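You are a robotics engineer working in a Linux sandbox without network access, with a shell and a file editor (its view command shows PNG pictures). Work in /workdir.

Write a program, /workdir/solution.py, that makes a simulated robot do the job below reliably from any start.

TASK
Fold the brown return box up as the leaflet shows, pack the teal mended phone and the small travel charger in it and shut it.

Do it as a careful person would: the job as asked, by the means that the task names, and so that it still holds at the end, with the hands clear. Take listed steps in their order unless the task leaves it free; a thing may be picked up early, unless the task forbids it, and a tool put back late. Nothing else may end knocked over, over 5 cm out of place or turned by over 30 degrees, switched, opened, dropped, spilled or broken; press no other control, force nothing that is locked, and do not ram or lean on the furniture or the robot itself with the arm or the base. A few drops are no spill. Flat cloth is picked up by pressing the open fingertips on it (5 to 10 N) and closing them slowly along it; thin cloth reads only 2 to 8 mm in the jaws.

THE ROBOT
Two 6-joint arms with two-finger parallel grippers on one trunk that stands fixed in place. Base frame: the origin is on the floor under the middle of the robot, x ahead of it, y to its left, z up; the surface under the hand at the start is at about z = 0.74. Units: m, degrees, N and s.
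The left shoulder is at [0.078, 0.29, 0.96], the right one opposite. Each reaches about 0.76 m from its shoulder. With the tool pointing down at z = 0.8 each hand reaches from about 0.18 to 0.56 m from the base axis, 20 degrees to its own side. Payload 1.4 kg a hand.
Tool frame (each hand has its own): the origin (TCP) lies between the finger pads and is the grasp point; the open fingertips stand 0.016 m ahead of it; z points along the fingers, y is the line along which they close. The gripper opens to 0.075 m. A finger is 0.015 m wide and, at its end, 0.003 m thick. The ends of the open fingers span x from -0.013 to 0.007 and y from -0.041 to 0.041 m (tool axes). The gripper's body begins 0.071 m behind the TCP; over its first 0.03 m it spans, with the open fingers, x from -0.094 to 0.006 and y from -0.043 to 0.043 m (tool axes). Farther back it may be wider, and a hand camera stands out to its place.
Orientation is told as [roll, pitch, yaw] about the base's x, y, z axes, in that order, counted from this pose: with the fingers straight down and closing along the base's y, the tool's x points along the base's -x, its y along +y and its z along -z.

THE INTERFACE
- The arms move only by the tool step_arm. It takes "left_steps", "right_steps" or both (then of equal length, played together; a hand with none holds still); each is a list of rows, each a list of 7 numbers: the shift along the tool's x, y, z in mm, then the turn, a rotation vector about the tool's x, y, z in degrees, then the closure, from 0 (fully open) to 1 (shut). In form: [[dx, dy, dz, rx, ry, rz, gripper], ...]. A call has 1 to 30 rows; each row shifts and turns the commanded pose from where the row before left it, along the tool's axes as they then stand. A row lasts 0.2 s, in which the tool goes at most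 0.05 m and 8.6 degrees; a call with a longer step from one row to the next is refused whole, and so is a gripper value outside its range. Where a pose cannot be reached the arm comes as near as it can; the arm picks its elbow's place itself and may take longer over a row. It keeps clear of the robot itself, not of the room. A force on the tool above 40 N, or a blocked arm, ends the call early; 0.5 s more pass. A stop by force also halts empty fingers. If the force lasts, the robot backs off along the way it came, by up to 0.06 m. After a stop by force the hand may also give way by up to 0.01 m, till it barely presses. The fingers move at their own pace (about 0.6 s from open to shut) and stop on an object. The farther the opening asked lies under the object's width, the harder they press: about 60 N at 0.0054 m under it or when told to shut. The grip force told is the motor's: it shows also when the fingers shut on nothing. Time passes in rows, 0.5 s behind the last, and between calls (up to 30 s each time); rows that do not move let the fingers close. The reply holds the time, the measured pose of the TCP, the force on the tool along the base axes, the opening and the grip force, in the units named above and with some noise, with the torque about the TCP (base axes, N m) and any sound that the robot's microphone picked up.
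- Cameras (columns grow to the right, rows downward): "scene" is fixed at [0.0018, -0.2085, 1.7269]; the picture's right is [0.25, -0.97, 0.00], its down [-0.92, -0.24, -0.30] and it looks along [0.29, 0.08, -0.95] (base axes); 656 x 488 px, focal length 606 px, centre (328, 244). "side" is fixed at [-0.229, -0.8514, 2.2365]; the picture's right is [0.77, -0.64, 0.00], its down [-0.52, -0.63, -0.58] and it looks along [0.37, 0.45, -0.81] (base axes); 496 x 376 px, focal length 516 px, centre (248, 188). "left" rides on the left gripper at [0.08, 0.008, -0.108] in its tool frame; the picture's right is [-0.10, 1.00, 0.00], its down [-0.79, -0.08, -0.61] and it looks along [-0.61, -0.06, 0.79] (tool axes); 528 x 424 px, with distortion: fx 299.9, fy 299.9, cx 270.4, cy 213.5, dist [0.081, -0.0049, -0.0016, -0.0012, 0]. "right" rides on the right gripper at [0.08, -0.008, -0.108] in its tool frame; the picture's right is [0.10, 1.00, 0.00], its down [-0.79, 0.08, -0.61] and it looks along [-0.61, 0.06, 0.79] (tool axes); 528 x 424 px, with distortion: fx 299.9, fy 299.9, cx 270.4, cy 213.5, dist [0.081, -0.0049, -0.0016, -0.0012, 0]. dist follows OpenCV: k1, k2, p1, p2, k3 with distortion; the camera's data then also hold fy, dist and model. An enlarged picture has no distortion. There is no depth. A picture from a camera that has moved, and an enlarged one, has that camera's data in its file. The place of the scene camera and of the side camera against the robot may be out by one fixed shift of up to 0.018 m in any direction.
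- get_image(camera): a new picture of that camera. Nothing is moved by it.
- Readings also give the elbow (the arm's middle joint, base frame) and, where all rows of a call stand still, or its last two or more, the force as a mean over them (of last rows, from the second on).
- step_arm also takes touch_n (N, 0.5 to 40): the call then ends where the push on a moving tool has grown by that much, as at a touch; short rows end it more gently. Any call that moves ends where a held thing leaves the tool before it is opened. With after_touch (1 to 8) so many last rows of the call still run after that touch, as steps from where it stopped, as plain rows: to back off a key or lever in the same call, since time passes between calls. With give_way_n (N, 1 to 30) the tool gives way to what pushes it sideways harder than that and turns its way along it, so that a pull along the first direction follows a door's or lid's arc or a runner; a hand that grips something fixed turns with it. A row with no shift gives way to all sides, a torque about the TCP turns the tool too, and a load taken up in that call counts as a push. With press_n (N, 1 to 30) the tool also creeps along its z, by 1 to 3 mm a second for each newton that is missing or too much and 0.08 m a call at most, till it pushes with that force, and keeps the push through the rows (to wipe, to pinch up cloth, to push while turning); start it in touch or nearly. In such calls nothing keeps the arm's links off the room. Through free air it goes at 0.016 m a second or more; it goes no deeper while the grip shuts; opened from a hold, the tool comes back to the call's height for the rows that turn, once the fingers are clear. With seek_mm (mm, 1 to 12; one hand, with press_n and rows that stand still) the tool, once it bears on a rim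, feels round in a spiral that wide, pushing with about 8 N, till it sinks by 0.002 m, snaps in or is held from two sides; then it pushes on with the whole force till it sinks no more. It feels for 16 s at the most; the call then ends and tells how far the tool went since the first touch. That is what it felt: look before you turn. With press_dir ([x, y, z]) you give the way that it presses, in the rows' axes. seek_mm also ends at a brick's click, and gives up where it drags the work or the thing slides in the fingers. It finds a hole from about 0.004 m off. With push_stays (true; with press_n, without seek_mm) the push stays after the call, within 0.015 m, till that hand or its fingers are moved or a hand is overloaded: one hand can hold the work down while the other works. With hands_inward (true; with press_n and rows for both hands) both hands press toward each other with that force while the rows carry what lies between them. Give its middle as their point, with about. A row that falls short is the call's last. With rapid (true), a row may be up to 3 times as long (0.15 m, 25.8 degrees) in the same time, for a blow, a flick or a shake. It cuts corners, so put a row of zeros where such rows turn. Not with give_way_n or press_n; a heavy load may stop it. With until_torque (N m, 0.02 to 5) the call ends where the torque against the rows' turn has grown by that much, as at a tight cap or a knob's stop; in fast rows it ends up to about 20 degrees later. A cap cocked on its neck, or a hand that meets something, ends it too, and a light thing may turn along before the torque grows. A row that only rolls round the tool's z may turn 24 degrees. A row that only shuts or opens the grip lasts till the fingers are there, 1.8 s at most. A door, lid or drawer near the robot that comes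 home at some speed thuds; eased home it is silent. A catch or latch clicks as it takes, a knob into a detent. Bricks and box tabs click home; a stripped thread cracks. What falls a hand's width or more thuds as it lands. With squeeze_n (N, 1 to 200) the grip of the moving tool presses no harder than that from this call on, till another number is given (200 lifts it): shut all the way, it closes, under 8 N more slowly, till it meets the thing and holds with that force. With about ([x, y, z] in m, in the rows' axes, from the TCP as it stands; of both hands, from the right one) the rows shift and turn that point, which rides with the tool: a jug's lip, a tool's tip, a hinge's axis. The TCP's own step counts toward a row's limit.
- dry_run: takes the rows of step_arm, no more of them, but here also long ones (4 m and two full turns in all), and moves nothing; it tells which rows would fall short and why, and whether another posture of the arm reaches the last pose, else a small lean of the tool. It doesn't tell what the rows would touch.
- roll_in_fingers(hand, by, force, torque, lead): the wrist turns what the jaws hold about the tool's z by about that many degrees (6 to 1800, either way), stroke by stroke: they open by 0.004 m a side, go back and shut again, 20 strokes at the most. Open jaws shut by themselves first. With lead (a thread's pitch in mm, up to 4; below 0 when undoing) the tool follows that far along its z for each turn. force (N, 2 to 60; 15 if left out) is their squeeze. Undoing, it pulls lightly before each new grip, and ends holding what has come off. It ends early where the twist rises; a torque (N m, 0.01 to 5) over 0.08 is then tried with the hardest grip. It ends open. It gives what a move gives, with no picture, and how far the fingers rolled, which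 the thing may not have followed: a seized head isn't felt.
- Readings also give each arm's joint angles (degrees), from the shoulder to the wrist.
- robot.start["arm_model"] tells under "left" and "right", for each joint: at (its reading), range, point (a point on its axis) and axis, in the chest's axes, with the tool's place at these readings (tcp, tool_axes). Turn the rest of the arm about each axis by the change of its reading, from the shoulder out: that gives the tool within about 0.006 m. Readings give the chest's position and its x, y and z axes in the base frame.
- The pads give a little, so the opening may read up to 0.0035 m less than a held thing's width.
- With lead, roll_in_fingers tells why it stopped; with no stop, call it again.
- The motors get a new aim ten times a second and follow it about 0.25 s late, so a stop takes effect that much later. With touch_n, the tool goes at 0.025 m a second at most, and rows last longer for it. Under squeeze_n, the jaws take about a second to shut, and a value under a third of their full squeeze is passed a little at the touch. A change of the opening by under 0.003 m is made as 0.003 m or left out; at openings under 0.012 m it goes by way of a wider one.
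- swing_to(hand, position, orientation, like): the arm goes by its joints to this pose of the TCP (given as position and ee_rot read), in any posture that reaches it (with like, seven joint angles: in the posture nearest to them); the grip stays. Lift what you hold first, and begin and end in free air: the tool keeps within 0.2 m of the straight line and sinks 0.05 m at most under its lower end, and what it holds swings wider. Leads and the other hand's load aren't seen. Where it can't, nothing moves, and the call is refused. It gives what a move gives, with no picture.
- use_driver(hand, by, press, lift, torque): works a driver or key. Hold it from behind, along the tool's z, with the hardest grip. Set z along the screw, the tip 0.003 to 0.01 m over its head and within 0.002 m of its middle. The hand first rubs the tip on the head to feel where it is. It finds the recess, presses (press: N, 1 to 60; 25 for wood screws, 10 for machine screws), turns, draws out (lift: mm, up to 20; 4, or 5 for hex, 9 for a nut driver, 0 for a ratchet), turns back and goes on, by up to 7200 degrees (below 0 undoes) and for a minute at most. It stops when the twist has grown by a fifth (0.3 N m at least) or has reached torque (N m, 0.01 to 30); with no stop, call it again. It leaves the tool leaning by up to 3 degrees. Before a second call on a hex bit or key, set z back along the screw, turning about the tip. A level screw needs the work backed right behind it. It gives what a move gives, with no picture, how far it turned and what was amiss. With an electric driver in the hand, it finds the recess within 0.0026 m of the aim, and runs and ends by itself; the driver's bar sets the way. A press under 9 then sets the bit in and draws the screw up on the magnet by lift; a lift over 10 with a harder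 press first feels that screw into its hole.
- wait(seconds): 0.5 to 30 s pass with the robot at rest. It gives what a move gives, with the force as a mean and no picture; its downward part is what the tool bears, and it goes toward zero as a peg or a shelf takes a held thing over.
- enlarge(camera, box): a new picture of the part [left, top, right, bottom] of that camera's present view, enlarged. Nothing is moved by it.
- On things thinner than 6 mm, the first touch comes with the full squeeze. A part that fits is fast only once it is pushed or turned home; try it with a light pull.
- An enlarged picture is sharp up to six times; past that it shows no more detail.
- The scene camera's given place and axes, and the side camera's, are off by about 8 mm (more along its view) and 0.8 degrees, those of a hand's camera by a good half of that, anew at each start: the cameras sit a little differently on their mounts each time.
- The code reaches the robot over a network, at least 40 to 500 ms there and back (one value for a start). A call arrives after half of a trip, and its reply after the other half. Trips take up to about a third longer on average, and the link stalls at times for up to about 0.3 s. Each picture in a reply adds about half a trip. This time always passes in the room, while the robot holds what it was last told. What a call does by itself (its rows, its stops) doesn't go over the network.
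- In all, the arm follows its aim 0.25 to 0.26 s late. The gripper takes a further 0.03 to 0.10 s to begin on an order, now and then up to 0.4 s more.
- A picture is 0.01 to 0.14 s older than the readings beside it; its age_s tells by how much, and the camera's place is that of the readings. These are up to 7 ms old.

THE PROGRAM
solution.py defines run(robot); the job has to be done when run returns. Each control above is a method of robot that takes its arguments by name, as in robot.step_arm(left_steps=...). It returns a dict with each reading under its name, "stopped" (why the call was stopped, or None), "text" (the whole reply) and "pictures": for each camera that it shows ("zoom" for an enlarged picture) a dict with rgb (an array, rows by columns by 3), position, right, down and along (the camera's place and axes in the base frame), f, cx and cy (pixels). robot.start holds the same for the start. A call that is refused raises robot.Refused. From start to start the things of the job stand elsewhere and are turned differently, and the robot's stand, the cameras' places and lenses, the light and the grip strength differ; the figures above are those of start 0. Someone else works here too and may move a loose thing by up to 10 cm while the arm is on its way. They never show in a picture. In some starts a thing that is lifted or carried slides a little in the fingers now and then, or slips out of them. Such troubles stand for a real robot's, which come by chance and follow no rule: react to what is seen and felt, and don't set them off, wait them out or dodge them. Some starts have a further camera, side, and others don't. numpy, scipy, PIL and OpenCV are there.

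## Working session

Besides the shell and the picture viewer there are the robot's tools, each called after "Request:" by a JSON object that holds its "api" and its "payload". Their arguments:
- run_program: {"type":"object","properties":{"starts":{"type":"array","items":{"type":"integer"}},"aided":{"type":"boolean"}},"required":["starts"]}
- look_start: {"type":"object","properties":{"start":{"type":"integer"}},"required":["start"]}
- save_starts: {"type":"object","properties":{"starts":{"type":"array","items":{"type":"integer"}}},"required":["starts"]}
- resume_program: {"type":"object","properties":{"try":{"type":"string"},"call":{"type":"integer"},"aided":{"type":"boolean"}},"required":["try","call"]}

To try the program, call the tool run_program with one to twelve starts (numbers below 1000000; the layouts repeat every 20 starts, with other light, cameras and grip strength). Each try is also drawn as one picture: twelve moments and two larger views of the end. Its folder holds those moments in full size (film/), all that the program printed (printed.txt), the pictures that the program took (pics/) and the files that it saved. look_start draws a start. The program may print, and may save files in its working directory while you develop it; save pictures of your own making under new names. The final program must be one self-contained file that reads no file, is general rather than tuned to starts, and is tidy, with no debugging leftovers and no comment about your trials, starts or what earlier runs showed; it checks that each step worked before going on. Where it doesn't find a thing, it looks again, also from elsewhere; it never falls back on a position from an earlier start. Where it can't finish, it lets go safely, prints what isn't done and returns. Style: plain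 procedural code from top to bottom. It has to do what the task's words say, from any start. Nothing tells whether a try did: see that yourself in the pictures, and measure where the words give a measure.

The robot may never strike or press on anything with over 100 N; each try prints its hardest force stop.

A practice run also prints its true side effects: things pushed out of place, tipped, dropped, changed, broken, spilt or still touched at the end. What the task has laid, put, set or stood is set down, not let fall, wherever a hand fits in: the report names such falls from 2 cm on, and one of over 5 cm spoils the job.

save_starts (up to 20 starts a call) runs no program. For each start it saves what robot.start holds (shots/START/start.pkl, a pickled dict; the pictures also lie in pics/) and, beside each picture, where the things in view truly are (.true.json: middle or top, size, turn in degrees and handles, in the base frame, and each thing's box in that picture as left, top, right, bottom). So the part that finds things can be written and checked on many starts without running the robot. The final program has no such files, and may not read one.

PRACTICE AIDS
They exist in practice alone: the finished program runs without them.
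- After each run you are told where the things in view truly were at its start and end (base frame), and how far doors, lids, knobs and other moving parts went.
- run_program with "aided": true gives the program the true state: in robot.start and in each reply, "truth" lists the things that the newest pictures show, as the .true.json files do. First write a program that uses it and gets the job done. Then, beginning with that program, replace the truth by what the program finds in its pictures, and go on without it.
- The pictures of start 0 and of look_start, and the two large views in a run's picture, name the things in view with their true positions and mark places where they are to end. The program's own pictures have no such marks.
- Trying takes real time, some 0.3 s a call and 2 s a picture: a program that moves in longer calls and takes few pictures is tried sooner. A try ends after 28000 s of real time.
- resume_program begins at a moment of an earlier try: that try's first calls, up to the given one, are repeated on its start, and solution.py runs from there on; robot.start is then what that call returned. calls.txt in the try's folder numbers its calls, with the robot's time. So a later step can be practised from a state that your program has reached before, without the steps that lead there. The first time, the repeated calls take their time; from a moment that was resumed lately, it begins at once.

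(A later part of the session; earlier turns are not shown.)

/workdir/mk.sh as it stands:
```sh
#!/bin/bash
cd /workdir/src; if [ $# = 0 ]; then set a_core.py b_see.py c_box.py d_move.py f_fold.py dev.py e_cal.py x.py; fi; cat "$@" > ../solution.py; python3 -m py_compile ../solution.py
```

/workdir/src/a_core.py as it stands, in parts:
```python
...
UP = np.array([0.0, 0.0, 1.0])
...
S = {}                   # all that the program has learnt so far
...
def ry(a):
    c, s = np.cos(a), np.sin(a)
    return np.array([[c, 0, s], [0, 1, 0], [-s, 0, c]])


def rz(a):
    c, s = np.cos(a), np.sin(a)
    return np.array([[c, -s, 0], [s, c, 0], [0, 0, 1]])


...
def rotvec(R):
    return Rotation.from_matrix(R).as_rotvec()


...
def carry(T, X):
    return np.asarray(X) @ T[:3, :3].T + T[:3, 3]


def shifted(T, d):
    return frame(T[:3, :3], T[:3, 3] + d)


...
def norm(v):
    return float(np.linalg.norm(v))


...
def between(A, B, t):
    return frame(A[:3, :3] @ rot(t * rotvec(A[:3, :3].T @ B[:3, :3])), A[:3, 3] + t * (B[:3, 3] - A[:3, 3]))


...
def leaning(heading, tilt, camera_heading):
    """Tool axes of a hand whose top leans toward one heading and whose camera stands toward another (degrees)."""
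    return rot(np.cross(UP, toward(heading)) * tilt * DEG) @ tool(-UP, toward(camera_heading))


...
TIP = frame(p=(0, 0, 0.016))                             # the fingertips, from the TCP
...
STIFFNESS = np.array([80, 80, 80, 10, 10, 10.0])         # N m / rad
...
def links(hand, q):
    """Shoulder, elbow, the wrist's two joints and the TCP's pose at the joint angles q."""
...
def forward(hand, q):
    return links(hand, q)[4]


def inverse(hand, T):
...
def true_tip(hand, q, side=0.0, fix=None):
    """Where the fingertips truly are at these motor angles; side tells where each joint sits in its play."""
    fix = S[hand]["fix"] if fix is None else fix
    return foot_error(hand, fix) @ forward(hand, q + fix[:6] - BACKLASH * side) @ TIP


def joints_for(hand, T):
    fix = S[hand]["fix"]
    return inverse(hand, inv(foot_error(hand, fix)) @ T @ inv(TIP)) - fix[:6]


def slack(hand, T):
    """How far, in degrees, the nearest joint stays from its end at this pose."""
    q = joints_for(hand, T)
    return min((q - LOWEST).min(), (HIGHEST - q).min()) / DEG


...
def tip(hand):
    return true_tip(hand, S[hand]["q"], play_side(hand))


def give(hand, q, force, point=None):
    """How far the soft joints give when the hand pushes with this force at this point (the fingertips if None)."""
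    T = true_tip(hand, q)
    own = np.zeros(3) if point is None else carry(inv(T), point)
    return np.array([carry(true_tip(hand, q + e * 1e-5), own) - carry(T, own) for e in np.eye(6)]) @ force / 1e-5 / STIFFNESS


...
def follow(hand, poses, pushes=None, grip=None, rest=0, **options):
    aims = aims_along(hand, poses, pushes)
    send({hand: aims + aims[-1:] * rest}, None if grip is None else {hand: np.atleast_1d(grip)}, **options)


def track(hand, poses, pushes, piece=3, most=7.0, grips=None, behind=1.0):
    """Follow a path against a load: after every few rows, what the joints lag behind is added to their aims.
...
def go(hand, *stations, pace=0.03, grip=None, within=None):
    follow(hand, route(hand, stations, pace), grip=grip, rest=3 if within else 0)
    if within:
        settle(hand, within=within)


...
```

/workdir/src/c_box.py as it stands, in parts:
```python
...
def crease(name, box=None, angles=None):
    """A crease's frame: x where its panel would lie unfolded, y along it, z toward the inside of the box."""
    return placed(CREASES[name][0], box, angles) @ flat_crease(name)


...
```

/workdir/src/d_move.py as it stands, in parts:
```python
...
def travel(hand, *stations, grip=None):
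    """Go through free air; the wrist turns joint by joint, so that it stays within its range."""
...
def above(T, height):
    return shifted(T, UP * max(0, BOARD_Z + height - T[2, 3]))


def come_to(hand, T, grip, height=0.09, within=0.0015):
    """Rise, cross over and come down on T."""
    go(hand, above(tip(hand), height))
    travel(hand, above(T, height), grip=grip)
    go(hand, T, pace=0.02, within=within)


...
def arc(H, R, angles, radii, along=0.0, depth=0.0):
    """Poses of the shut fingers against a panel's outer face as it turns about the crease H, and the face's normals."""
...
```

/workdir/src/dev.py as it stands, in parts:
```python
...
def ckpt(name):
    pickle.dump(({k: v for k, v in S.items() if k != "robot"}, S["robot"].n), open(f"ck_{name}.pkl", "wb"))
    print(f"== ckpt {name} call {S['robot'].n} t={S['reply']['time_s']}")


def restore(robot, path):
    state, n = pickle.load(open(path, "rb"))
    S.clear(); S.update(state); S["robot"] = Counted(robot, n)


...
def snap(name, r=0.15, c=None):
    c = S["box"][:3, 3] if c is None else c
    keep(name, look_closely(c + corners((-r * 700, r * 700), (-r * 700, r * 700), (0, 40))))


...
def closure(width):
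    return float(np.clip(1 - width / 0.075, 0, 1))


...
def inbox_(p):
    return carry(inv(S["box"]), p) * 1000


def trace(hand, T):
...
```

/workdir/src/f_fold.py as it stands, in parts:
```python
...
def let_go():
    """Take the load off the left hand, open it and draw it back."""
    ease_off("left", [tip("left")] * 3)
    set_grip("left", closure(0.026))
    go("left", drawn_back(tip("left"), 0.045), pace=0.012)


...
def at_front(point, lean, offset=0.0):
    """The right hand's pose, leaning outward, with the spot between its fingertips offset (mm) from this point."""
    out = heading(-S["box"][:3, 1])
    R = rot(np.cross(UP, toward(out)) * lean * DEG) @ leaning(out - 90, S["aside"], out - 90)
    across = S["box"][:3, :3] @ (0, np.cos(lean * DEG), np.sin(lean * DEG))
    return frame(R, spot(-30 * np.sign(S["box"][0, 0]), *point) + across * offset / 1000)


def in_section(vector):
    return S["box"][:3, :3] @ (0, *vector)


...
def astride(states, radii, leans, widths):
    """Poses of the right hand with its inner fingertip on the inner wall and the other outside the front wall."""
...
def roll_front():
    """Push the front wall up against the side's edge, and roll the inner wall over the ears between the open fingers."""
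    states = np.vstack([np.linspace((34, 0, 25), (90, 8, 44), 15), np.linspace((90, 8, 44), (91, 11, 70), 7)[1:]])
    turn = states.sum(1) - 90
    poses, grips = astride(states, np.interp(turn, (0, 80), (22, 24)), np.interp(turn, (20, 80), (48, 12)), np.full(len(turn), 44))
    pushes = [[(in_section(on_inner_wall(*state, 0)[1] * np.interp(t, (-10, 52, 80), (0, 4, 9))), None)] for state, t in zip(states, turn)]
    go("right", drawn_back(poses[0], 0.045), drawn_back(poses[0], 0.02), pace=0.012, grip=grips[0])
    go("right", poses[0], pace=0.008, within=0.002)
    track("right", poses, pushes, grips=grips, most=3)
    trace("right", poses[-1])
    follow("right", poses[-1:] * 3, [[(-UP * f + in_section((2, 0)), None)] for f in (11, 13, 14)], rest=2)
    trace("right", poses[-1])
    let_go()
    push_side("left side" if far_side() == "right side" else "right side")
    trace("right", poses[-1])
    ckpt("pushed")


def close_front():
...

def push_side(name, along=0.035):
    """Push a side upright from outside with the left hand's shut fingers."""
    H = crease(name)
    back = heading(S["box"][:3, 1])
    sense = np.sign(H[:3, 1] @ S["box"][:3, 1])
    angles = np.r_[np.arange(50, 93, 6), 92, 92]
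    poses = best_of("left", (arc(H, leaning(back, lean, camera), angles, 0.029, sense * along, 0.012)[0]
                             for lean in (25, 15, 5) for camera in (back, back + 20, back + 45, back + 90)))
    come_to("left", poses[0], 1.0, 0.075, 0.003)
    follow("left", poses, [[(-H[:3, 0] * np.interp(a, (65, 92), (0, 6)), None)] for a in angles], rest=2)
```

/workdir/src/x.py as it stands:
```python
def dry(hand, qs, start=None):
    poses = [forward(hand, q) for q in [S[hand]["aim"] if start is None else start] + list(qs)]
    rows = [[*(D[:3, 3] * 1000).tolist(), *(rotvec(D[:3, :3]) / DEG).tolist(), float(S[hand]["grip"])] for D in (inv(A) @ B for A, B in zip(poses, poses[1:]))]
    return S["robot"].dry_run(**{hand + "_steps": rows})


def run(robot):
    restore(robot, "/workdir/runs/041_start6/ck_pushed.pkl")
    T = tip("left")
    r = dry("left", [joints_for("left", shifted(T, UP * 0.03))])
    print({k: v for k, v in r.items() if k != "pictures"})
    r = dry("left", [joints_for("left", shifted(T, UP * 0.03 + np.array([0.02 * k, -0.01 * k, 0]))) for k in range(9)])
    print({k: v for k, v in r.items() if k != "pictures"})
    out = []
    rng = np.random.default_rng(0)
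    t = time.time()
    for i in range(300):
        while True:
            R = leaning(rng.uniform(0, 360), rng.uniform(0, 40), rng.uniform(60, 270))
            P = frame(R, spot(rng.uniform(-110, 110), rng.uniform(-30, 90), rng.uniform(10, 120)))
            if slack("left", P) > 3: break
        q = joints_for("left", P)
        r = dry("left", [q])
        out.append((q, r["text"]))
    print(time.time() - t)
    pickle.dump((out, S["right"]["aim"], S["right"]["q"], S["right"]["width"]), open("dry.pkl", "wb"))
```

Request:
{"api": "resume_program", "payload": {"try": "041_start6", "call": 317}}

```text
start 6: the program ran to its end; ended at 512 s after 302 calls; force stops 0; side effects: parcel work board is still touched; picture: runs/044_start6/film.png
truly, at the start (base frame, m): brown return box middle [0.405, 0.143, 0.747], turned -92.0 degrees; teal mended phone middle [0.484, -0.181, 0.754], turned -107.0 degrees; brown return box inside top [0.407, 0.143, 0.749], turned -92.0 degrees; small travel charger middle [0.29, -0.237, 0.757], turned 96.0 degrees; brown return box left front ear middle [0.327, 0.247, 0.747], turned to -0.0 degrees (shut 90.0, open 0.0); brown return box left side middle [0.409, 0.244, 0.747], turned to -0.0 degrees (shut 90.0, open 0.0); brown return box inner wall middle [0.278, 0.148, 0.747], turned to 0.0 degrees (shut 90.0, open 0.0); brown return box left back ear middle [0.489, 0.241, 0.747], turned to 0.0 degrees (shut 90.0, open 0.0); brown return box wall top middle [0.301, 0.147, 0.747], turned to 0.0 degrees (shut 90.0, open 0.0); brown return box front wall middle [0.324, 0.146, 0.747], turned to -0.0 degrees (shut 90.0, open 0.0)
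truly, at the end (base frame, m): brown return box middle [0.382, 0.114, 0.747], turned -15.0 degrees; teal mended phone middle [0.484, -0.181, 0.754], turned -107.0 degrees; brown return box inside top [0.382, 0.115, 0.749], turned -15.0 degrees; small travel charger middle [0.29, -0.237, 0.757], turned 96.0 degrees; brown return box left front ear middle [0.303, 0.071, 0.774], turned to 83.5 degrees (shut 90.0, open 0.0); brown return box left back ear middle [0.331, 0.202, 0.771], turned to 50.6 degrees (shut 90.0, open 0.0); brown return box left side middle [0.297, 0.136, 0.766], turned to 70.2 degrees (shut 90.0, open 0.0); brown return box front wall middle [0.363, 0.042, 0.763], turned to 52.7 degrees (shut 90.0, open 0.0); brown return box wall top middle [0.36, 0.029, 0.781], turned to 1.2 degrees (shut 90.0, open 0.0); brown return box inner wall middle [0.361, 0.034, 0.802], turned to 58.3 degrees (shut 90.0, open 0.0); brown return box back wall middle [0.402, 0.192, 0.748], turned to 0.2 degrees (shut 90.0, open 0.0); brown return box right front ear middle [0.431, 0.036, 0.775], turned to 79.4 degrees (shut 90.0, open 0.0); brown return box left lid wing middle [0.334, 0.291, 0.747], turned to 1.3 degrees (shut 90.0, open 0.0); brown return box lid middle [0.422, 0.266, 0.747], turned to -0.6 degrees (shut 90.0, open 0.0); brown return box right back ear middle [0.464, 0.157, 0.774], turned to 78.7 degrees (shut 90.0, open 0.0); brown return box right side middle [0.468, 0.091, 0.766], turned to 67.3 degrees (shut 90.0, open 0.0)
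truly, parts that move: brown return box left front ear turns from 90 (shut) to 0 (open) degrees: -0 at the start, -0 to 108.5 on the way, 83.5 at the end; brown return box left side turns from 90 (shut) to 0 (open) degrees: -0 at the start, -0 to 92.6 on the way, 70.2 at the end; brown return box inner wall turns from 90 (shut) to 0 (open) degrees: 0 at the start, 0 to 112.4 on the way, 58.3 at the end; brown return box left back ear turns from 90 (shut) to 0 (open) degrees: 0 at the start, 0 to 50.6 on the way, 50.6 at the end; brown return box wall top turns from 90 (shut) to 0 (open) degrees: 0 at the start, 0 to 11.4 on the way, 1.2 at the end; brown return box front wall turns from 90 (shut) to 0 (open) degrees: -0 at the start, -0 to 91.6 on the way, 52.7 at the end; brown return box right front ear turns from 90 (shut) to 0 (open) degrees: 109.3 at the start, 79.4 to 109.3 on the way, 79.4 at the end; brown return box back wall turns from 90 (shut) to 0 (open) degrees: -0.1 at the start, -0.3 to 0.2 on the way, 0.2 at the end
{'stopped': None, 'text': 'every row is in reach', 'every row is in reach': ''}
{'stopped': None, 'text': 'left hand would fall short: row 4, 5, 6, 7, 8, 9 (row 4: the arm would meet the other arm; short by 0.025 m and 0.0 degrees; no clear posture reaches the last pose from here; it does with the tool turned by [-1.0, 14.0, -6.0] degrees about the base axes)', 'left hand would fall short': 'row 4, 5, 6, 7, 8, 9 (row 4: the arm would meet the other arm; short by 0.025 m and 0.0 degrees; no clear posture reaches the last pose from here; it does with the tool turned by [-1.0, 14.0, -6.0] degrees about the base axes)'}
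85.32083415985107
```

```bash
cd /workdir && cat > w/t20.py <<'EOF'
import pickle,sys,numpy as np
sys.path.insert(0,'/workdir')
exec(open('/workdir/src/a_core.py').read()); exec(open('/workdir/src/b_see.py').read())
out,ra,rq,rw=pickle.load(open('runs/044_start6/dry.pkl','rb'))
st,n=pickle.load(open('runs/041_start6/ck_pushed.pkl','rb')); S.update(st)
from collections import Counter
import re
print(Counter(re.sub(r'short by.*','',t) for q,t in out))
def seg(a,b,n=8): return a+np.linspace(0,1,n)[:,None]*(b-a)
def balls(hand,q,P):
    sh,el,pi,wr,T=links(hand,q); T=T@TIP
    A=rz(q[0])@ry(q[1]+q[2]+q[3])
    parts={'fing':(carry(T,seg(np.array([0,0,0.]),np.array([-.044,0,-.08]))),np.linspace(.01,P[0],8)),
      'body':(carry(T,seg(np.array([-.044,0,-.095]),np.array([-.044,0,-.17]))),np.full(8,P[1])),
      'cam':(carry(T,seg(np.array([0,0,-.125]),np.array([.092,0,-.125]))),np.full(8,P[2])),
      'motor':(seg(wr,wr+A[:,0]*P[5]),np.full(8,P[3])),
      'link':(seg(wr,pi),np.full(8,P[4])),'fore':(seg(pi,el),np.full(8,P[6]))}
    return np.vstack([v[0] for v in parts.values()]),np.concatenate([v[1] for v in parts.values()])
def gap(q,qr,P):
    a,r=balls('left',q,P); b,s=balls('right',qr,P)
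    return (np.linalg.norm(a[:,None]-b[None],axis=2)-r[:,None]-s[None]).min()
fail=np.array(['other arm' in t for q,t in out]); ok=np.array(['every row' in t for q,t in out])
use=fail|ok
for name,qr in (('aim',ra),('q',rq)):
  for m in (-.08,0,.08):
    P=[.05,.05,.025,.04,.04,m,.045]
    g=np.array([gap(q,qr,P) for q,t in out])
    th=min(np.arange(-.05,.06,.001),key=lambda t:((g[use]<t)!=fail[use]).sum())
    print(name,m,'th',th,'err',((g[use]<th)!=fail[use]).sum(),'max fail',np.sort(g[fail])[-4:].round(3),'min ok',np.sort(g[ok])[:4].round(3))
EOF
python3 w/t20.py
```

```text
Counter({'every row is in reach': 153, 'left hand would fall short: row 1 (row 1: the arm would meet the other arm; ': 141, "left hand would fall short: row 1 (row 1: the arm would meet the robot's body; ": 4, 'left hand would fall short: row 1 (row 1: joint 6 at its end (1 is at the shoulder); ': 2})
aim -0.08 th -0.009999999999999967 err 42 max fail [0.038 0.04  0.046 0.055] min ok [-0.028 -0.024 -0.019 -0.018]
aim 0 th 0.05100000000000009 err 48 max fail [0.096 0.1   0.1   0.11 ] min ok [-0.011 -0.008 -0.     0.008]
aim 0.08 th 0.05100000000000009 err 47 max fail [0.094 0.096 0.1   0.105] min ok [-0.011 -0.008 -0.     0.008]
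q -0.08 th -0.015999999999999973 err 49 max fail [0.034 0.036 0.037 0.045] min ok [-0.046 -0.041 -0.035 -0.034]
q 0 th 0.014000000000000054 err 52 max fail [0.061 0.063 0.063 0.07 ] min ok [-0.035 -0.033 -0.03  -0.022]
q 0.08 th 0.014000000000000054 err 52 max fail [0.061 0.063 0.063 0.07 ] min ok [-0.035 -0.033 -0.03  -0.022]
```

```bash
cd /workdir && cat >> w/t20.py <<'EOF'
from scipy.optimize import differential_evolution
la=S['left']['aim']
def frames(hand,q):
    sh,el,pi,wr,T=links(hand,q); return el,pi,wr,rz(q[0])@ry(q[1]+q[2]+q[3]),T@TIP
F=[]
for q,t in out:
    A,B=forward('left',la),forward('left',q)
    F.append([frames('left',inverse('left',between(A,B,s))) for s in (0.5,1)])
F=[f for f,u in zip(F,use) if u]; y=fail[use]
pack=lambda L:[np.array([f[i] for f in L]) for i in range(5)]
FL=pack([g for f in F for g in f]); FR=pack([frames('right',ra)])
def B(Fr,P):
    el,pi,wr,A,T=Fr; n=4; t=np.linspace(0,1,n)
    loc=np.vstack([seg(np.array([0,0,0.]),np.array([-.044,0,-.08]),n),seg(np.array([-.044,-P[7],-P[8]]),np.array([-.044,P[7],-P[8]]),n),
      seg(np.array([-.044,0,-.11]),np.array([-.044,0,-.18]),n),seg(np.array([0.0,0,-.125]),np.array([P[9],0,-.125]),n)])
    rad=np.r_[np.linspace(P[10],P[0],n),[P[11]]*n,[P[1]]*n,[P[2]]*n,[P[3]]*n,[P[4]]*n,[P[6]]*n]
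    X=np.einsum('nij,kj->nki',T[:,:3,:3],loc)+T[:,None,:3,3]
    s=lambda a,b:a[:,None]+t[None,:,None]*(b-a)[:,None]
    return np.concatenate([X,s(wr,wr+A[:,:,0]*P[5]+A[:,:,2]*P[12]),s(wr,pi),s(pi,el)],1),rad
def G(P):
    a,r=B(FL,P); b,s=B(FR,P)
    d=np.linalg.norm(a[:,:,None]-b[0][None,None],axis=3)-r[:,None]-s[None]
    return d.reshape(len(y),-1).min(1)
def cost(P):
    g=G(P)*np.where(y,1,-1); return np.log1p(np.exp(np.clip(g/.003,-30,30))).sum()
r=differential_evolution(cost,[(0,.1)]*5+[(-.12,.05),(0,.08),(0,.08),(.06,.13),(0,.12),(0,.05),(0,.08),(-.04,.04)],maxiter=60,popsize=8,seed=1,polish=True)
print(r.x.round(3),r.fun,((G(r.x)<0)!=y).sum())
EOF
time python3 w/t20.py | tail -2
```

```text
[ 0.059  0.016  0.022  0.029  0.046 -0.082  0.011  0.053  0.111  0.064
  0.033  0.028 -0.007] 42.64993327437722 16
real	2m30.710s
user	2m7.065s
sys	0m27.569s
```

```bash
cd /workdir && python3 - <<'EOF'
s=open('src/f_fold.py').read()
s=s.replace('def push_side(name, along=0.035):','def push_side(name, along=0.044):')
s=s.replace('''for lean in (25, 15, 5) for camera in (back, back + 20, back + 45, back + 90)))
    come_to("left", poses[0], 1.0, 0.075, 0.003)''','''for lean in (35, 25, 15, 5) for camera in (back, back + 20, back + 45, back + 90)))
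    aside = S["box"][:3, 1] * 0.03
    go("left", above(shifted(tip("left"), aside), 0.075))
    travel("left", above(shifted(poses[0], aside), 0.075), grip=1.0)
    go("left", above(poses[0], 0.05), poses[0], pace=0.02, within=0.003)''')
open('src/f_fold.py','w').write(s)
EOF
cat > src/x.py <<'EOF'


def run(robot):
    restore(robot, "/workdir/runs/037_start6/ck_creased.pkl")
    S["watch"] = ["front", "top", "inner", "side"]
    roll_front()
    S["trace"] = "right"
    close_front()
    snap("sq", .15)
EOF
./mk.sh
```

```text
(no output)
```

Request:
{"api": "resume_program", "payload": {"try": "037_start6", "call": 293, "aided": true}}

```text
start 6: the program crashed; ended at 478 s after 28 calls; force stops 0; side effects: return box front is still touched; return box roll is still touched; return box inner is still touched; return box left side is still touched; picture: runs/045_start6/film.png
truly, at the start (base frame, m): brown return box middle [0.405, 0.143, 0.747], turned -92.0 degrees; teal mended phone middle [0.484, -0.181, 0.754], turned -107.0 degrees; brown return box inside top [0.407, 0.143, 0.749], turned -92.0 degrees; small travel charger middle [0.29, -0.237, 0.757], turned 96.0 degrees; brown return box left front ear middle [0.327, 0.247, 0.747], turned to -0.0 degrees (shut 90.0, open 0.0); brown return box left side middle [0.409, 0.244, 0.747], turned to -0.0 degrees (shut 90.0, open 0.0); brown return box inner wall middle [0.278, 0.148, 0.747], turned to 0.0 degrees (shut 90.0, open 0.0); brown return box left back ear middle [0.489, 0.241, 0.747], turned to 0.0 degrees (shut 90.0, open 0.0); brown return box wall top middle [0.301, 0.147, 0.747], turned to 0.0 degrees (shut 90.0, open 0.0); brown return box front wall middle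 [0.324, 0.146, 0.747], turned to -0.0 degrees (shut 90.0, open 0.0)
truly, at the end (base frame, m): brown return box middle [0.367, 0.131, 0.749], turned -8.0 degrees; teal mended phone middle [0.484, -0.181, 0.754], turned -107.0 degrees; brown return box inside top [0.367, 0.133, 0.75], turned -8.0 degrees; small travel charger middle [0.29, -0.237, 0.757], turned 96.0 degrees; brown return box left front ear middle [0.303, 0.083, 0.766], turned to 95.9 degrees (shut 90.0, open 0.0); brown return box wall top middle [0.358, 0.072, 0.791], turned to 19.7 degrees (shut 90.0, open 0.0); brown return box inner wall middle [0.36, 0.086, 0.78], turned to 117.6 degrees (shut 90.0, open 0.0); brown return box front wall middle [0.359, 0.07, 0.769], turned to 90.7 degrees (shut 90.0, open 0.0); brown return box left back ear middle [0.313, 0.211, 0.766], turned to 50.4 degrees (shut 90.0, open 0.0); brown return box left side middle [0.287, 0.142, 0.767], turned to 92.3 degrees (shut 90.0, open 0.0); brown return box right front ear middle [0.419, 0.066, 0.772], turned to 91.1 degrees (shut 90.0, open 0.0); brown return box back wall middle [0.378, 0.212, 0.749], turned to -0.0 degrees (shut 90.0, open 0.0); brown return box left lid wing middle [0.298, 0.301, 0.747], turned to 1.3 degrees (shut 90.0, open 0.0); brown return box right side middle [0.45, 0.12, 0.77], turned to 82.7 degrees (shut 90.0, open 0.0); brown return box lid middle [0.388, 0.287, 0.748], turned to -0.6 degrees (shut 90.0, open 0.0); brown return box right back ear middle [0.437, 0.185, 0.772], turned to 78.8 degrees (shut 90.0, open 0.0)
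truly, parts that move: brown return box left front ear turns from 90 (shut) to 0 (open) degrees: -0 at the start, -0 to 105.3 on the way, 95.9 at the end; brown return box left side turns from 90 (shut) to 0 (open) degrees: -0 at the start, -0 to 92.4 on the way, 92.3 at the end; brown return box inner wall turns from 90 (shut) to 0 (open) degrees: 0 at the start, 0 to 117.6 on the way, 117.6 at the end; brown return box left back ear turns from 90 (shut) to 0 (open) degrees: 0 at the start, 0 to 50.4 on the way, 50.4 at the end; brown return box wall top turns from 90 (shut) to 0 (open) degrees: 0 at the start, 0 to 19.7 on the way, 19.7 at the end; brown return box front wall turns from 90 (shut) to 0 (open) degrees: -0 at the start, -0 to 91.8 on the way, 90.7 at the end; brown return box right back ear turns from 90 (shut) to 0 (open) degrees: 78.9 at the start, 78.8 to 78.9 on the way, 78.8 at the end; brown return box right side turns from 90 (shut) to 0 (open) degrees: 89.6 at the start, 79.8 to 89.7 on the way, 82.7 at the end
w46 [-30.  -58.8  49.1] [ 0.  -1.4  3. ] F [-0.8 -2.9  9.2] Rside 90, inner 61, top 10, Lfront ear 98, front 91, Lside 67, Rfront ear 91
w46 [-30.1 -56.9  44.3] [-0.1  0.5 -1.8] F [-0.9 -3.4 14.7] Rside 90, top 11, inner 67, Lfront ear 102, front 92, Rfront ear 112, Lside 69
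w46 [-27.6 -58.2  29.7] [  2.4  -0.8 -16.4] F [2.6 0.4 7. ] top 10, inner 99, Lfront ear 102, front 91, Lside 92, Rfront ear 98, Rside 80
== ckpt pushed call 316 t=473.0
w36 [-28.5 -59.4  24.8] [  1.5  -5.2 -11. ] F [-0.4 -1.5  6.7] Lfront ear 96, inner 111, top 10, front 91, Lside 92, Rfront ear 91, Rside 80
w31 [-27.1 -59.3  24.7] [ 2.9 -6.4 -7.1] F [ 0.9 -3.8  5.6] Lfront ear 96, top 14, inner 115, front 91, Lside 92, Rfront ear 91, Rside 81
Traceback (most recent call last):
  File "solution.py", line 1315, in run
    close_front()
    ~~~~~~~~~~~^^
  File "solution.py", line 1145, in close_front
    track("right", poses, [[(-UP * 10, None)]] * len(poses), grips=grips, most=5)
    ~~~~~^^^^^^^^^^^^^^^^^^^^^^^^^^^^^^^^^^^^^^^^^^^^^^^^^^^^^^^^^^^^^^^^^^^^^^^^
  File "solution.py", line 290, in track
    send({hand: [a + extra for a in part]}, None if grips is None else {hand: grips[i:i + piece][-len(part):]})
    ~~~~^^^^^^^^^^^^^^^^^^^^^^^^^^^^^^^^^^^^^^^^^^^^^^^^^^^^^^^^^^^^^^^^^^^^^^^^^^^^^^^^^^^^^^^^^^^^^^^^^^^^^^^
  File "solution.py", line 243, in send
    raise GiveUp(str({k: v for k, v in reply.items() if "out of reach" in k}))
<run_path>.GiveUp: {'right hand out of reach, approached as far as the arm can': 'row 3 (row 3: the arm would meet the other arm; short by 0.007 m and 0.0 degrees)'}
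```

```bash
cd /workdir && python3 - <<'EOF'
s=open('src/f_fold.py').read()
a=s.index('    follow("right", poses[-1:] * 3, [[(-UP * f + in_section((2, 0))'); b=s.index('def push_side')
s=s[:a]+'''    ckpt("level")


def close_front():
    states = np.linspace((91, 11, 70), (91, 20, 120), 16)[1:]
    slope = states.sum(1) - 180
    poses, grips = astride(states, np.full(len(slope), 25), np.interp(slope, (0, 45), (12, 3)), np.interp(slope, (0, 51), (42, 23)))
    track("right", poses, [[(-UP * 12, None)]] * len(poses), grips=grips, most=4, behind=0.006)
    ckpt("sloped")
    T = at_front((-58.1, 21), 2)
    for g in (0.019, 0.015, 0.011, 0.0):
        follow("right", [T] * 3, [[(-UP * 8, None)]] * 3, grip=closure(g), rest=2, squeeze_n=200)
        trace("right", T)
    ckpt("squeezed")


'''+s[b:]
open('src/f_fold.py','w').write(s)
EOF
./mk.sh
```

```text
(no output)
```

Request:
{"api": "resume_program", "payload": {"try": "037_start6", "call": 293, "aided": true}}

```text
start 6: the program ran to its end; ended at 487 s after 54 calls; force stops 0; side effects: return box front is still touched; return box roll is still touched; return box inner is still touched; return box right side is still touched; picture: runs/046_start6/film.png
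truly, at the start (base frame, m): brown return box middle [0.405, 0.143, 0.747], turned -92.0 degrees; teal mended phone middle [0.484, -0.181, 0.754], turned -107.0 degrees; brown return box inside top [0.407, 0.143, 0.749], turned -92.0 degrees; small travel charger middle [0.29, -0.237, 0.757], turned 96.0 degrees; brown return box left front ear middle [0.327, 0.247, 0.747], turned to -0.0 degrees (shut 90.0, open 0.0); brown return box left side middle [0.409, 0.244, 0.747], turned to -0.0 degrees (shut 90.0, open 0.0); brown return box inner wall middle [0.278, 0.148, 0.747], turned to 0.0 degrees (shut 90.0, open 0.0); brown return box left back ear middle [0.489, 0.241, 0.747], turned to 0.0 degrees (shut 90.0, open 0.0); brown return box wall top middle [0.301, 0.147, 0.747], turned to 0.0 degrees (shut 90.0, open 0.0); brown return box front wall middle [0.324, 0.146, 0.747], turned to -0.0 degrees (shut 90.0, open 0.0)
truly, at the end (base frame, m): brown return box middle [0.344, 0.144, 0.747], turned 2.0 degrees; teal mended phone middle [0.484, -0.181, 0.754], turned -107.0 degrees; brown return box inside top [0.344, 0.146, 0.749], turned 2.0 degrees; small travel charger middle [0.29, -0.237, 0.757], turned 96.0 degrees; brown return box wall top middle [0.347, 0.083, 0.79], turned to 7.6 degrees (shut 90.0, open 0.0); brown return box right back ear middle [0.402, 0.209, 0.767], turned to 78.9 degrees (shut 90.0, open 0.0); brown return box right side middle [0.426, 0.147, 0.767], turned to 89.9 degrees (shut 90.0, open 0.0); brown return box inner wall middle [0.346, 0.098, 0.78], turned to 125.4 degrees (shut 90.0, open 0.0); brown return box left front ear middle [0.287, 0.084, 0.77], turned to 89.8 degrees (shut 90.0, open 0.0); brown return box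 front wall middle [0.347, 0.083, 0.767], turned to 90.3 degrees (shut 90.0, open 0.0); brown return box left side middle [0.26, 0.141, 0.767], turned to 82.6 degrees (shut 90.0, open 0.0); brown return box right front ear middle [0.404, 0.088, 0.767], turned to 89.7 degrees (shut 90.0, open 0.0); brown return box back wall middle [0.341, 0.225, 0.747], turned to -0.1 degrees (shut 90.0, open 0.0); brown return box right lid wing middle [0.43, 0.307, 0.747], turned to 0.1 degrees (shut 90.0, open 0.0); brown return box left back ear middle [0.275, 0.214, 0.769], turned to 50.4 degrees (shut 90.0, open 0.0); brown return box lid middle [0.339, 0.301, 0.747], turned to -0.0 degrees (shut 90.0, open 0.0)
truly, parts that move: brown return box left front ear turns from 90 (shut) to 0 (open) degrees: -0 at the start, -0 to 107.1 on the way, 89.8 at the end; brown return box left side turns from 90 (shut) to 0 (open) degrees: -0 at the start, -0 to 83.1 on the way, 82.6 at the end; brown return box inner wall turns from 90 (shut) to 0 (open) degrees: 0 at the start, 0 to 125.4 on the way, 125.4 at the end; brown return box left back ear turns from 90 (shut) to 0 (open) degrees: 0 at the start, 0 to 50.4 on the way, 50.4 at the end; brown return box wall top turns from 90 (shut) to 0 (open) degrees: 0 at the start, 0 to 14 on the way, 7.6 at the end; brown return box front wall turns from 90 (shut) to 0 (open) degrees: -0 at the start, -0 to 92.6 on the way, 90.3 at the end; brown return box right back ear turns from 90 (shut) to 0 (open) degrees: 78.9 at the start, 78.9 to 78.9 on the way, 78.9 at the end; brown return box right side turns from 90 (shut) to 0 (open) degrees: 89.6 at the start, 89.6 to 89.9 on the way, 89.9 at the end
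18
w32 [-29.7 -49.9  40.4] [0.3 1.9 6.6] F [-0.9 -3.  19.6] Rside 90, inner 78, top 13, Lfront ear 106, front 92, Lside 74, Rfront ear 118
w32 [-29.8 -49.4  39.6] [0.2 2.4 5.9] F [-1.7 -4.9 20.6] Rside 90, inner 80, top 13, Lfront ear 106, front 92, Lside 75, Rfront ear 122
w32 [-30.5 -48.2  38.8] [-0.5  3.6  5.1] F [-4.3 -6.4 20.8] Rside 90, top 14, inner 80, Lfront ear 107, front 92, Rfront ear 129, Lside 75
w29 [-29.9 -47.1  37.8] [0.1 4.9 7.8] F [-1.9 -4.5 23. ] inner 87, Rside 90, top 10, Lfront ear 106, front 92, Rfront ear 141, Lside 77
w28 [-29.3 -47.9  37.5] [0.7 4.1 7.5] F [-3.9 -4.2 24.8] inner 90, top 9, Rside 90, Lfront ear 106, front 92, Lside 78, Rfront ear 126
w28 [-29.2 -48.1  37.4] [0.8 3.9 7.4] F [-3.8 -4.1 22.7] inner 91, Rside 90, top 9, Lfront ear 105, front 92, Lside 78, Rfront ear 114
w28 [-29.3 -48.   37.2] [0.7 4.1 7.2] F [-3.2 -4.  22.6] inner 92, Rside 90, top 9, Lfront ear 105, front 92, Lside 79, Rfront ear 112
w28 [-29.1 -48.3  37.1] [0.9 3.7 7.1] F [-4.  -2.2 24.8] inner 93, Rside 90, top 9, Lfront ear 104, front 92, Lside 79, Rfront ear 111
w25 [-29.  -50.   36.5] [ 1.   3.1 10. ] F [-3.  -3.4 27. ] top 7, Rside 90, inner 97, Lfront ear 104, front 92, Lside 80, Rfront ear 112
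w24 [-29.  -50.2  36.4] [1.  2.9 9.9] F [-3.3 -4.2 23.7] top 7, Rside 90, inner 98, Lfront ear 103, front 92, Lside 80, Rfront ear 111
w24 [-28.9 -50.2  36.4] [1.1 2.8 9.9] F [-4.2 -4.  24.2] top 7, Rside 90, inner 98, Lfront ear 103, front 92, Lside 80, Rfront ear 111
w24 [-28.9 -50.1  36.5] [ 1.1  2.9 10. ] F [-4.  -5.  24.4] top 7, Rside 90, inner 98, Lfront ear 103, front 92, Lside 80, Rfront ear 110
w24 [-28.9 -50.1  36.4] [ 1.1  3.  10. ] F [-4.9 -3.  24. ] top 7, Rside 90, inner 98, Lfront ear 103, front 92, Lside 81, Rfront ear 110
== ckpt sloped call 337 t=477.2
w21 [-30.2 -50.9  37.3] [-0.2  7.2 16.3] F [-0.7 -0.8 15.9] top 5, Rside 90, inner 103, Lfront ear 102, front 92, Lside 81, Rfront ear 110
w16 [-28.6 -54.3  36.9] [ 1.4  3.8 15.9] F [-1.4 -2.  19.4] top 5, Rside 90, inner 110, Lfront ear 98, front 91, Lside 83, Rfront ear 102
STOP stopped in row 5 (right hand): the held thing left the tool; the commanded pose is now the measured one
w14 [-28.8 -55.9  35. ] [ 1.2  2.2 14. ] F [-2.3 -2.3 21.2] top 8, Rside 90, inner 120, Lfront ear 90, front 90, Lside 81, Rfront ear 90
w12 [-28.9 -56.8  34.6] [ 1.1  1.3 13.6] F [-1.7 -3.4 20.3] top 7, Rside 90, inner 125, Lfront ear 90, front 90, Lside 82, Rfront ear 90
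== ckpt squeezed call 346 t=486.2
```

```bash
cd /workdir && cat >> src/dev.py <<'EOF'


def model_force(hand):
    q = S[hand]["q"]; T = true_tip(hand, q)
    J = np.array([np.r_[(true_tip(hand, q + e * 1e-5) - T)[:3, 3], rotvec(true_tip(hand, q + e * 1e-5)[:3, :3] @ T[:3, :3].T)] for e in np.eye(6)]) / 1e-5
    return inbox_(np.linalg.solve(J, STIFFNESS * (S[hand]["aim"] - q))[:3] / 1000 + S["box"][:3, 3])
EOF
cat > src/x.py <<'EOF'


def run(robot):
    restore(robot, "/workdir/runs/046_start6/ck_level.pkl")
    S["watch"] = ["front", "top", "inner", "side"]
    S["trace"] = "right"
    states = np.linspace((91, 11, 70), (91, 20, 115), 16)[1:]
    slope = states.sum(1) - 180
    poses, grips = astride(states, np.full(len(slope), 26), np.interp(slope, (0, 45), (12, 5)), np.full(len(slope), 46))
    track("right", poses, [[(-UP * 12, None)]] * len(poses), grips=grips, most=4, behind=0.006)
    print(model_force("right"))
    ckpt("sloped")
    poses, grips = astride(states[-1:].repeat(4, 0), [25] * 4, [4] * 4, [40, 34, 28, 23])
    follow("right", poses, [[(-UP * 12, None)]] * 4, grip=grips, rest=2); trace("right", poses[-1])
    T = at_front((-58.1, 19), 2)
    for g in (0.018, 0.014, 0.0):
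        follow("right", [T] * 3, [[(-UP * 8, None)]] * 3, grip=closure(g), rest=2, squeeze_n=200)
        trace("right", T)
    ckpt("squeezed")
EOF
./mk.sh; grep ckpt runs/046_start6/printed.txt
```

```text
== ckpt level call 303 t=456.4
== ckpt sloped call 337 t=477.2
== ckpt squeezed call 346 t=486.2
```

Request:
{"api": "resume_program", "payload": {"try": "046_start6", "call": 303, "aided": true}}

```text
start 6: the program ran to its end; ended at 485 s after 40 calls; force stops 0; side effects: return box inner is still touched; return box right side is still touched; picture: runs/047_start6/film.png
truly, at the start (base frame, m): brown return box middle [0.405, 0.143, 0.747], turned -92.0 degrees; teal mended phone middle [0.484, -0.181, 0.754], turned -107.0 degrees; brown return box inside top [0.407, 0.143, 0.749], turned -92.0 degrees; small travel charger middle [0.29, -0.237, 0.757], turned 96.0 degrees; brown return box left front ear middle [0.327, 0.247, 0.747], turned to -0.0 degrees (shut 90.0, open 0.0); brown return box left side middle [0.409, 0.244, 0.747], turned to -0.0 degrees (shut 90.0, open 0.0); brown return box inner wall middle [0.278, 0.148, 0.747], turned to 0.0 degrees (shut 90.0, open 0.0); brown return box left back ear middle [0.489, 0.241, 0.747], turned to 0.0 degrees (shut 90.0, open 0.0); brown return box wall top middle [0.301, 0.147, 0.747], turned to 0.0 degrees (shut 90.0, open 0.0); brown return box front wall middle [0.324, 0.146, 0.747], turned to -0.0 degrees (shut 90.0, open 0.0)
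truly, at the end (base frame, m): brown return box middle [0.345, 0.145, 0.747], turned 2.0 degrees; teal mended phone middle [0.484, -0.181, 0.754], turned -107.0 degrees; brown return box inside top [0.345, 0.146, 0.749], turned 2.0 degrees; small travel charger middle [0.29, -0.237, 0.757], turned 96.0 degrees; brown return box right back ear middle [0.402, 0.209, 0.767], turned to 78.9 degrees (shut 90.0, open 0.0); brown return box right side middle [0.426, 0.148, 0.767], turned to 90.0 degrees (shut 90.0, open 0.0); brown return box wall top middle [0.347, 0.085, 0.79], turned to 14.9 degrees (shut 90.0, open 0.0); brown return box inner wall middle [0.346, 0.105, 0.791], turned to 77.4 degrees (shut 90.0, open 0.0); brown return box left front ear middle [0.283, 0.086, 0.773], turned to 95.1 degrees (shut 90.0, open 0.0); brown return box front wall middle [0.347, 0.084, 0.767], turned to 91.7 degrees (shut 90.0, open 0.0); brown return box right front ear middle [0.405, 0.097, 0.767], turned to 111.5 degrees (shut 90.0, open 0.0); brown return box left side middle [0.258, 0.142, 0.766], turned to 74.5 degrees (shut 90.0, open 0.0); brown return box back wall middle [0.342, 0.226, 0.747], turned to -0.0 degrees (shut 90.0, open 0.0); brown return box right lid wing middle [0.43, 0.308, 0.747], turned to 0.1 degrees (shut 90.0, open 0.0); brown return box left back ear middle [0.272, 0.215, 0.771], turned to 50.4 degrees (shut 90.0, open 0.0); brown return box lid middle [0.339, 0.302, 0.747], turned to -0.2 degrees (shut 90.0, open 0.0)
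truly, parts that move: brown return box left front ear turns from 90 (shut) to 0 (open) degrees: -0 at the start, -0 to 108.7 on the way, 95.1 at the end; brown return box left side turns from 90 (shut) to 0 (open) degrees: -0 at the start, -0 to 80.7 on the way, 74.5 at the end; brown return box inner wall turns from 90 (shut) to 0 (open) degrees: 0 at the start, 0 to 95.9 on the way, 77.4 at the end; brown return box left back ear turns from 90 (shut) to 0 (open) degrees: 0 at the start, 0 to 50.4 on the way, 50.4 at the end; brown return box wall top turns from 90 (shut) to 0 (open) degrees: 0 at the start, 0 to 17.5 on the way, 14.9 at the end; brown return box front wall turns from 90 (shut) to 0 (open) degrees: -0 at the start, -0 to 93 on the way, 91.7 at the end; brown return box right back ear turns from 90 (shut) to 0 (open) degrees: 78.9 at the start, 78.9 to 78.9 on the way, 78.9 at the end; brown return box right side turns from 90 (shut) to 0 (open) degrees: 89.6 at the start, 89.6 to 90.2 on the way, 90 at the end
 [-2.  -4.6 20. ] Rside 90, top 12, inner 74, Lfront ear 105, front 92, Rfront ear 117, Lside 71
w45 [-29.6 -56.   40.2] [0.4 1.4 7.1] F [-1.1 -4.2 19.7] top 12, Rside 90, inner 76, Lfront ear 105, front 92, Rfront ear 117, Lside 72
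w45 [-29.7 -55.9  39.3] [0.3 1.5 6.3] F [-1.1 -5.  21. ] top 13, Rside 90, inner 78, Lfront ear 106, front 92, Rfront ear 121, Lside 74
w45 [-29.3 -55.2  38.2] [0.7 2.1 5.2] F [-1.7 -4.7 23.2] top 14, Rside 90, inner 79, Lfront ear 107, front 93, Rfront ear 136, Lside 74
w45 [-29.1 -54.4  36.9] [0.9 5.  7.6] F [-3.2 -7.  22.2] top 15, Rside 90, inner 79, Lfront ear 108, front 93, Rfront ear 148, Lside 76
w45 [-28.8 -54.6  36.2] [1.2 4.8 7. ] F [-3.  -5.7 20.7] top 16, Rside 90, inner 80, Lfront ear 109, front 93, Rfront ear 148, Lside 77
w45 [-28.6 -54.7  35.5] [1.4 4.7 6.3] F [-3.3 -5.7 21.2] top 16, Rside 90, inner 82, Lfront ear 109, front 93, Rfront ear 148, Lside 78
w45 [-29.2 -54.6  34.7] [0.8 4.8 5.5] F [-2.7 -5.8 20. ] top 17, Rside 90, inner 83, Lfront ear 109, front 93, Rfront ear 148, Lside 79
w45 [-28.9 -55.2  33.5] [1.1 4.2 4.2] F [-2.2 -5.1 19.7] top 17, Rside 90, inner 85, Lfront ear 108, front 93, Rfront ear 148, Lside 80
w45 [-28.5 -55.2  33.3] [1.5 7.1 7.4] F [-2.4 -3.8 22.9] top 17, Rside 90, inner 85, Lfront ear 108, front 93, Rfront ear 148, Lside 81
w46 [-28.3 -55.3  33.2] [1.7 7.  7.3] F [-3.1 -3.6 20.4] top 17, Rside 90, inner 85, Lfront ear 108, front 93, Rfront ear 148, Lside 81
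w46 [-28.2 -55.2  33.2] [1.8 7.  7.3] F [-2.6 -3.4 20.7] top 18, Rside 90, inner 85, Lfront ear 108, front 93, Rfront ear 148, Lside 81
w46 [-28.1 -55.3  33.2] [1.9 7.  7.3] F [-3.2 -3.3 20.4] top 17, Rside 90, inner 85, Lfront ear 108, front 93, Rfront ear 147, Lside 81
w46 [-27.9 -55.4  33.3] [2.1 6.8 7.4] F [-2.3 -2.4 20.7] top 17, Rside 90, inner 85, Lfront ear 108, front 93, Rfront ear 147, Lside 81
[  8.4   8.3 -19.8]
== ckpt sloped call 335 t=475.3
w27 [-28.4 -49.2  36.4] [1.6 2.3 8.5] F [-1.5 -3.2 16.3] top 10, inner 93, Rside 90, Lfront ear 106, front 93, Rfront ear 145, Lside 80
w21 [-28.1 -51.   38.1] [ 1.9  7.1 19.1] F [-0.5 -2.  18.8] top 8, Rside 90, inner 95, Lfront ear 106, front 93, Rfront ear 144, Lside 80
w16 [-27.9 -52.7  39.7] [ 2.1  5.4 20.7] F [ 0.3 -1.6 21.3] top 7, Rside 90, inner 96, Lfront ear 105, front 93, Rfront ear 144, Lside 80
w0 [-27.1 -54.3  44.1] [ 2.9  3.8 25.1] F [-1.  -2.8 22.6] Rside 90, top 15, inner 77, Lfront ear 95, front 92, Rfront ear 112, Lside 74
== ckpt squeezed call 343 t=484.3
```

```bash
cd /workdir && cat > w/lib.py <<'EOF'
import pickle,sys,numpy as np
for f in ("a_core","b_see","c_box","d_move","f_fold"): exec(open(f'/workdir/src/{f}.py').read())
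np.set_printoptions(suppress=True, precision=1, linewidth=200)
def load(p):
    st,n=pickle.load(open(p,'rb')); S.clear(); S.update(st)
def seg(a,b,n=4): return np.array(a)+np.linspace(0,1,n)[:,None]*(np.array(b)-a)
NAMES=np.repeat(['fing','bar','body','cam','motor','link','fore'],4)
def balls(hand,q):
    sh,el,pi,wr,T=links(hand,q); T=T@TIP; A=rz(q[0])@ry(q[1]+q[2]+q[3])
    loc=np.vstack([seg([0,0,0.],[-.044,0,-.08]),seg([-.044,-.053,-.111],[-.044,.053,-.111]),seg([-.044,0,-.11],[-.044,0,-.18]),seg([0.,0,-.125],[.064,0,-.125])])
    return np.vstack([carry(T,loc),seg(wr,wr-A[:,0]*.082),seg(wr,pi),seg(pi,el)]),np.r_[np.linspace(.033,.059,4),np.repeat([.028,.03,.022,.029,.046,.04],4)]
def gap(ql,qr):
    a,r=balls('left',ql); b,s=balls('right',qr)
    d=np.linalg.norm(a[:,None]-b[None],axis=2)-r[:,None]-s[None]
    i,j=np.unravel_index(d.argmin(),d.shape)
    return round(d.min()*1000),f"{NAMES[i]}-{NAMES[j]}"
def cmd(hand,T,f=(0,0,0)):
    q=joints_for(hand,T); return q+give(hand,q,np.array(f,float))
EOF
cat > w/t21.py <<'EOF'
exec(open('/workdir/w/lib.py').read())
load('runs/045_start6/ck_pushed.pkl')
print(S['aside'], gap(S['left']['aim'],S['right']['aim']), S['box'][:3,3]*1000)
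H=crease('left side'); back=90
for rl in (12,3):
  qr=cmd('right',at_front((-56,25),rl),(0,2,-12))
  for along in (.044,.052):
    for lh in (90,120,150):
      row=[]
      for lean in (15,30,45):
        for cam in (90,135,180):
            T=arc(H,leaning(lh,lean,cam),[92],.029,np.sign(H[1,1])*along,.012)[0][0]
            row.append(f"{lean}/{cam}:{slack('left',T):.0f},{gap(cmd('left',T,(5,0,0)),qr)[0]}")
      print(rl,along,lh,' '.join(row))
EOF
python3 w/t21.py
```

```text
15 (24, 'fing-bar') [352.2 146.4 747.4]
12 0.044 90 15/90:21,-11 15/135:24,-8 15/180:24,21 30/90:15,12 30/135:20,17 30/180:21,42 45/90:14,37 45/135:19,41 45/180:22,59
12 0.044 120 15/90:15,-8 15/135:18,-7 15/180:18,20 30/90:2,17 30/135:6,19 30/180:7,40 45/90:-10,38 45/135:-4,41 45/180:-1,57
12 0.044 150 15/90:13,-8 15/135:16,-11 15/180:15,14 30/90:-2,17 30/135:1,11 30/180:0,30 45/90:-17,37 45/135:-14,30 45/180:-14,43
12 0.052 90 15/90:20,-5 15/135:23,0 15/180:24,28 30/90:15,20 30/135:19,25 30/180:21,51 45/90:14,45 45/135:19,49 45/180:23,67
12 0.052 120 15/90:14,-2 15/135:17,0 15/180:17,28 30/90:1,24 30/135:6,27 30/180:7,49 45/90:-10,46 45/135:-4,49 45/180:-0,66
12 0.052 150 15/90:12,-3 15/135:15,-5 15/180:14,22 30/90:-3,21 30/135:0,17 30/180:-0,38 45/90:-18,42 45/135:-15,37 45/180:-15,51
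3 0.044 90 15/90:21,-28 15/135:24,-30 15/180:24,-3 30/90:15,-8 30/135:20,-6 30/180:21,18 45/90:14,14 45/135:19,17 45/180:22,36
3 0.044 120 15/90:15,-21 15/135:18,-27 15/180:18,-3 30/90:2,-1 30/135:6,-1 30/180:7,17 45/90:-10,19 45/135:-4,19 45/180:-1,36
3 0.044 150 15/90:13,-22 15/135:16,-28 15/180:15,-8 30/90:-2,5 30/135:1,-5 30/180:0,8 45/90:-17,19 45/135:-14,13 45/180:-14,23
3 0.052 90 15/90:20,-22 15/135:23,-23 15/180:24,2 30/90:15,-1 30/135:19,2 30/180:21,27 45/90:14,22 45/135:19,26 45/180:23,44
3 0.052 120 15/90:14,-17 15/135:17,-20 15/180:17,5 30/90:1,6 30/135:6,6 30/180:7,25 45/90:-10,26 45/135:-4,27 45/180:-0,44
3 0.052 150 15/90:12,-15 15/135:15,-23 15/180:14,-1 30/90:-3,9 30/135:0,0 30/180:-0,16 45/90:-18,27 45/135:-15,18 45/180:-15,30
```

```bash
cd /workdir && python3 - <<'EOF'
s=open('src/f_fold.py').read()
s=s.replace("for lean in (35, 25, 15, 5) for camera in (back, back + 20, back + 45, back + 90)))","for lean in (44, 36) for camera in (back, back + 20, back + 45)))")
s=s.replace('''    follow("left", poses, [[(-H[:3, 0] * np.interp(a, (65, 92), (0, 6)), None)] for a in angles], rest=2)''','''    follow("left", poses, [[(-H[:3, 0] * np.interp(a, (65, 80, 92), (0, 4, 3)), None)] for a in angles], rest=2)''')
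open('src/f_fold.py','w').write(s)
EOF
cat > src/x.py <<'EOF'


def run(robot):
    restore(robot, "/workdir/runs/046_start6/ck_level.pkl")
    S["watch"] = ["front", "top", "inner", "side"]
    T = S["right"]["goal"]
    follow("right", [T] * 3, [[(-UP * f + in_section((3, 0)), None)] for f in (11, 13, 14)], rest=2)
    trace("right", T)
    let_go()
    trace("right", T)
    push_side("left side")
    trace("right", T)
    ckpt("pushed")
    S["trace"] = "right"
    states = np.linspace((90, 11, 90), (90, 30, 112), 10)[1:]
    slope = states.sum(1) - 180
    poses, grips = astride(states, np.full(len(slope), 25), np.interp(slope, (0, 45), (12, 6)), np.full(len(slope), 44))
    track("right", poses, [[(-UP * 10, None)]] * len(poses), grips=grips, most=4, behind=0.006)
    ckpt("sloped")
    poses, grips = astride(states[-1:].repeat(4, 0), [25] * 4, [5] * 4, [40, 34, 28, 23])
    follow("right", poses, [[(-UP * 10, None)]] * 4, grip=grips, rest=2); trace("right", poses[-1])
    T = at_front((-58.1, 17), 4)
    for g in (0.018, 0.014, 0.0):
        follow("right", [T] * 3, [[(-UP * 8, None)]] * 3, grip=closure(g), rest=2, squeeze_n=200)
        trace("right", T)
    ckpt("squeezed")
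EOF
./mk.sh
```

```text
(no output)
```

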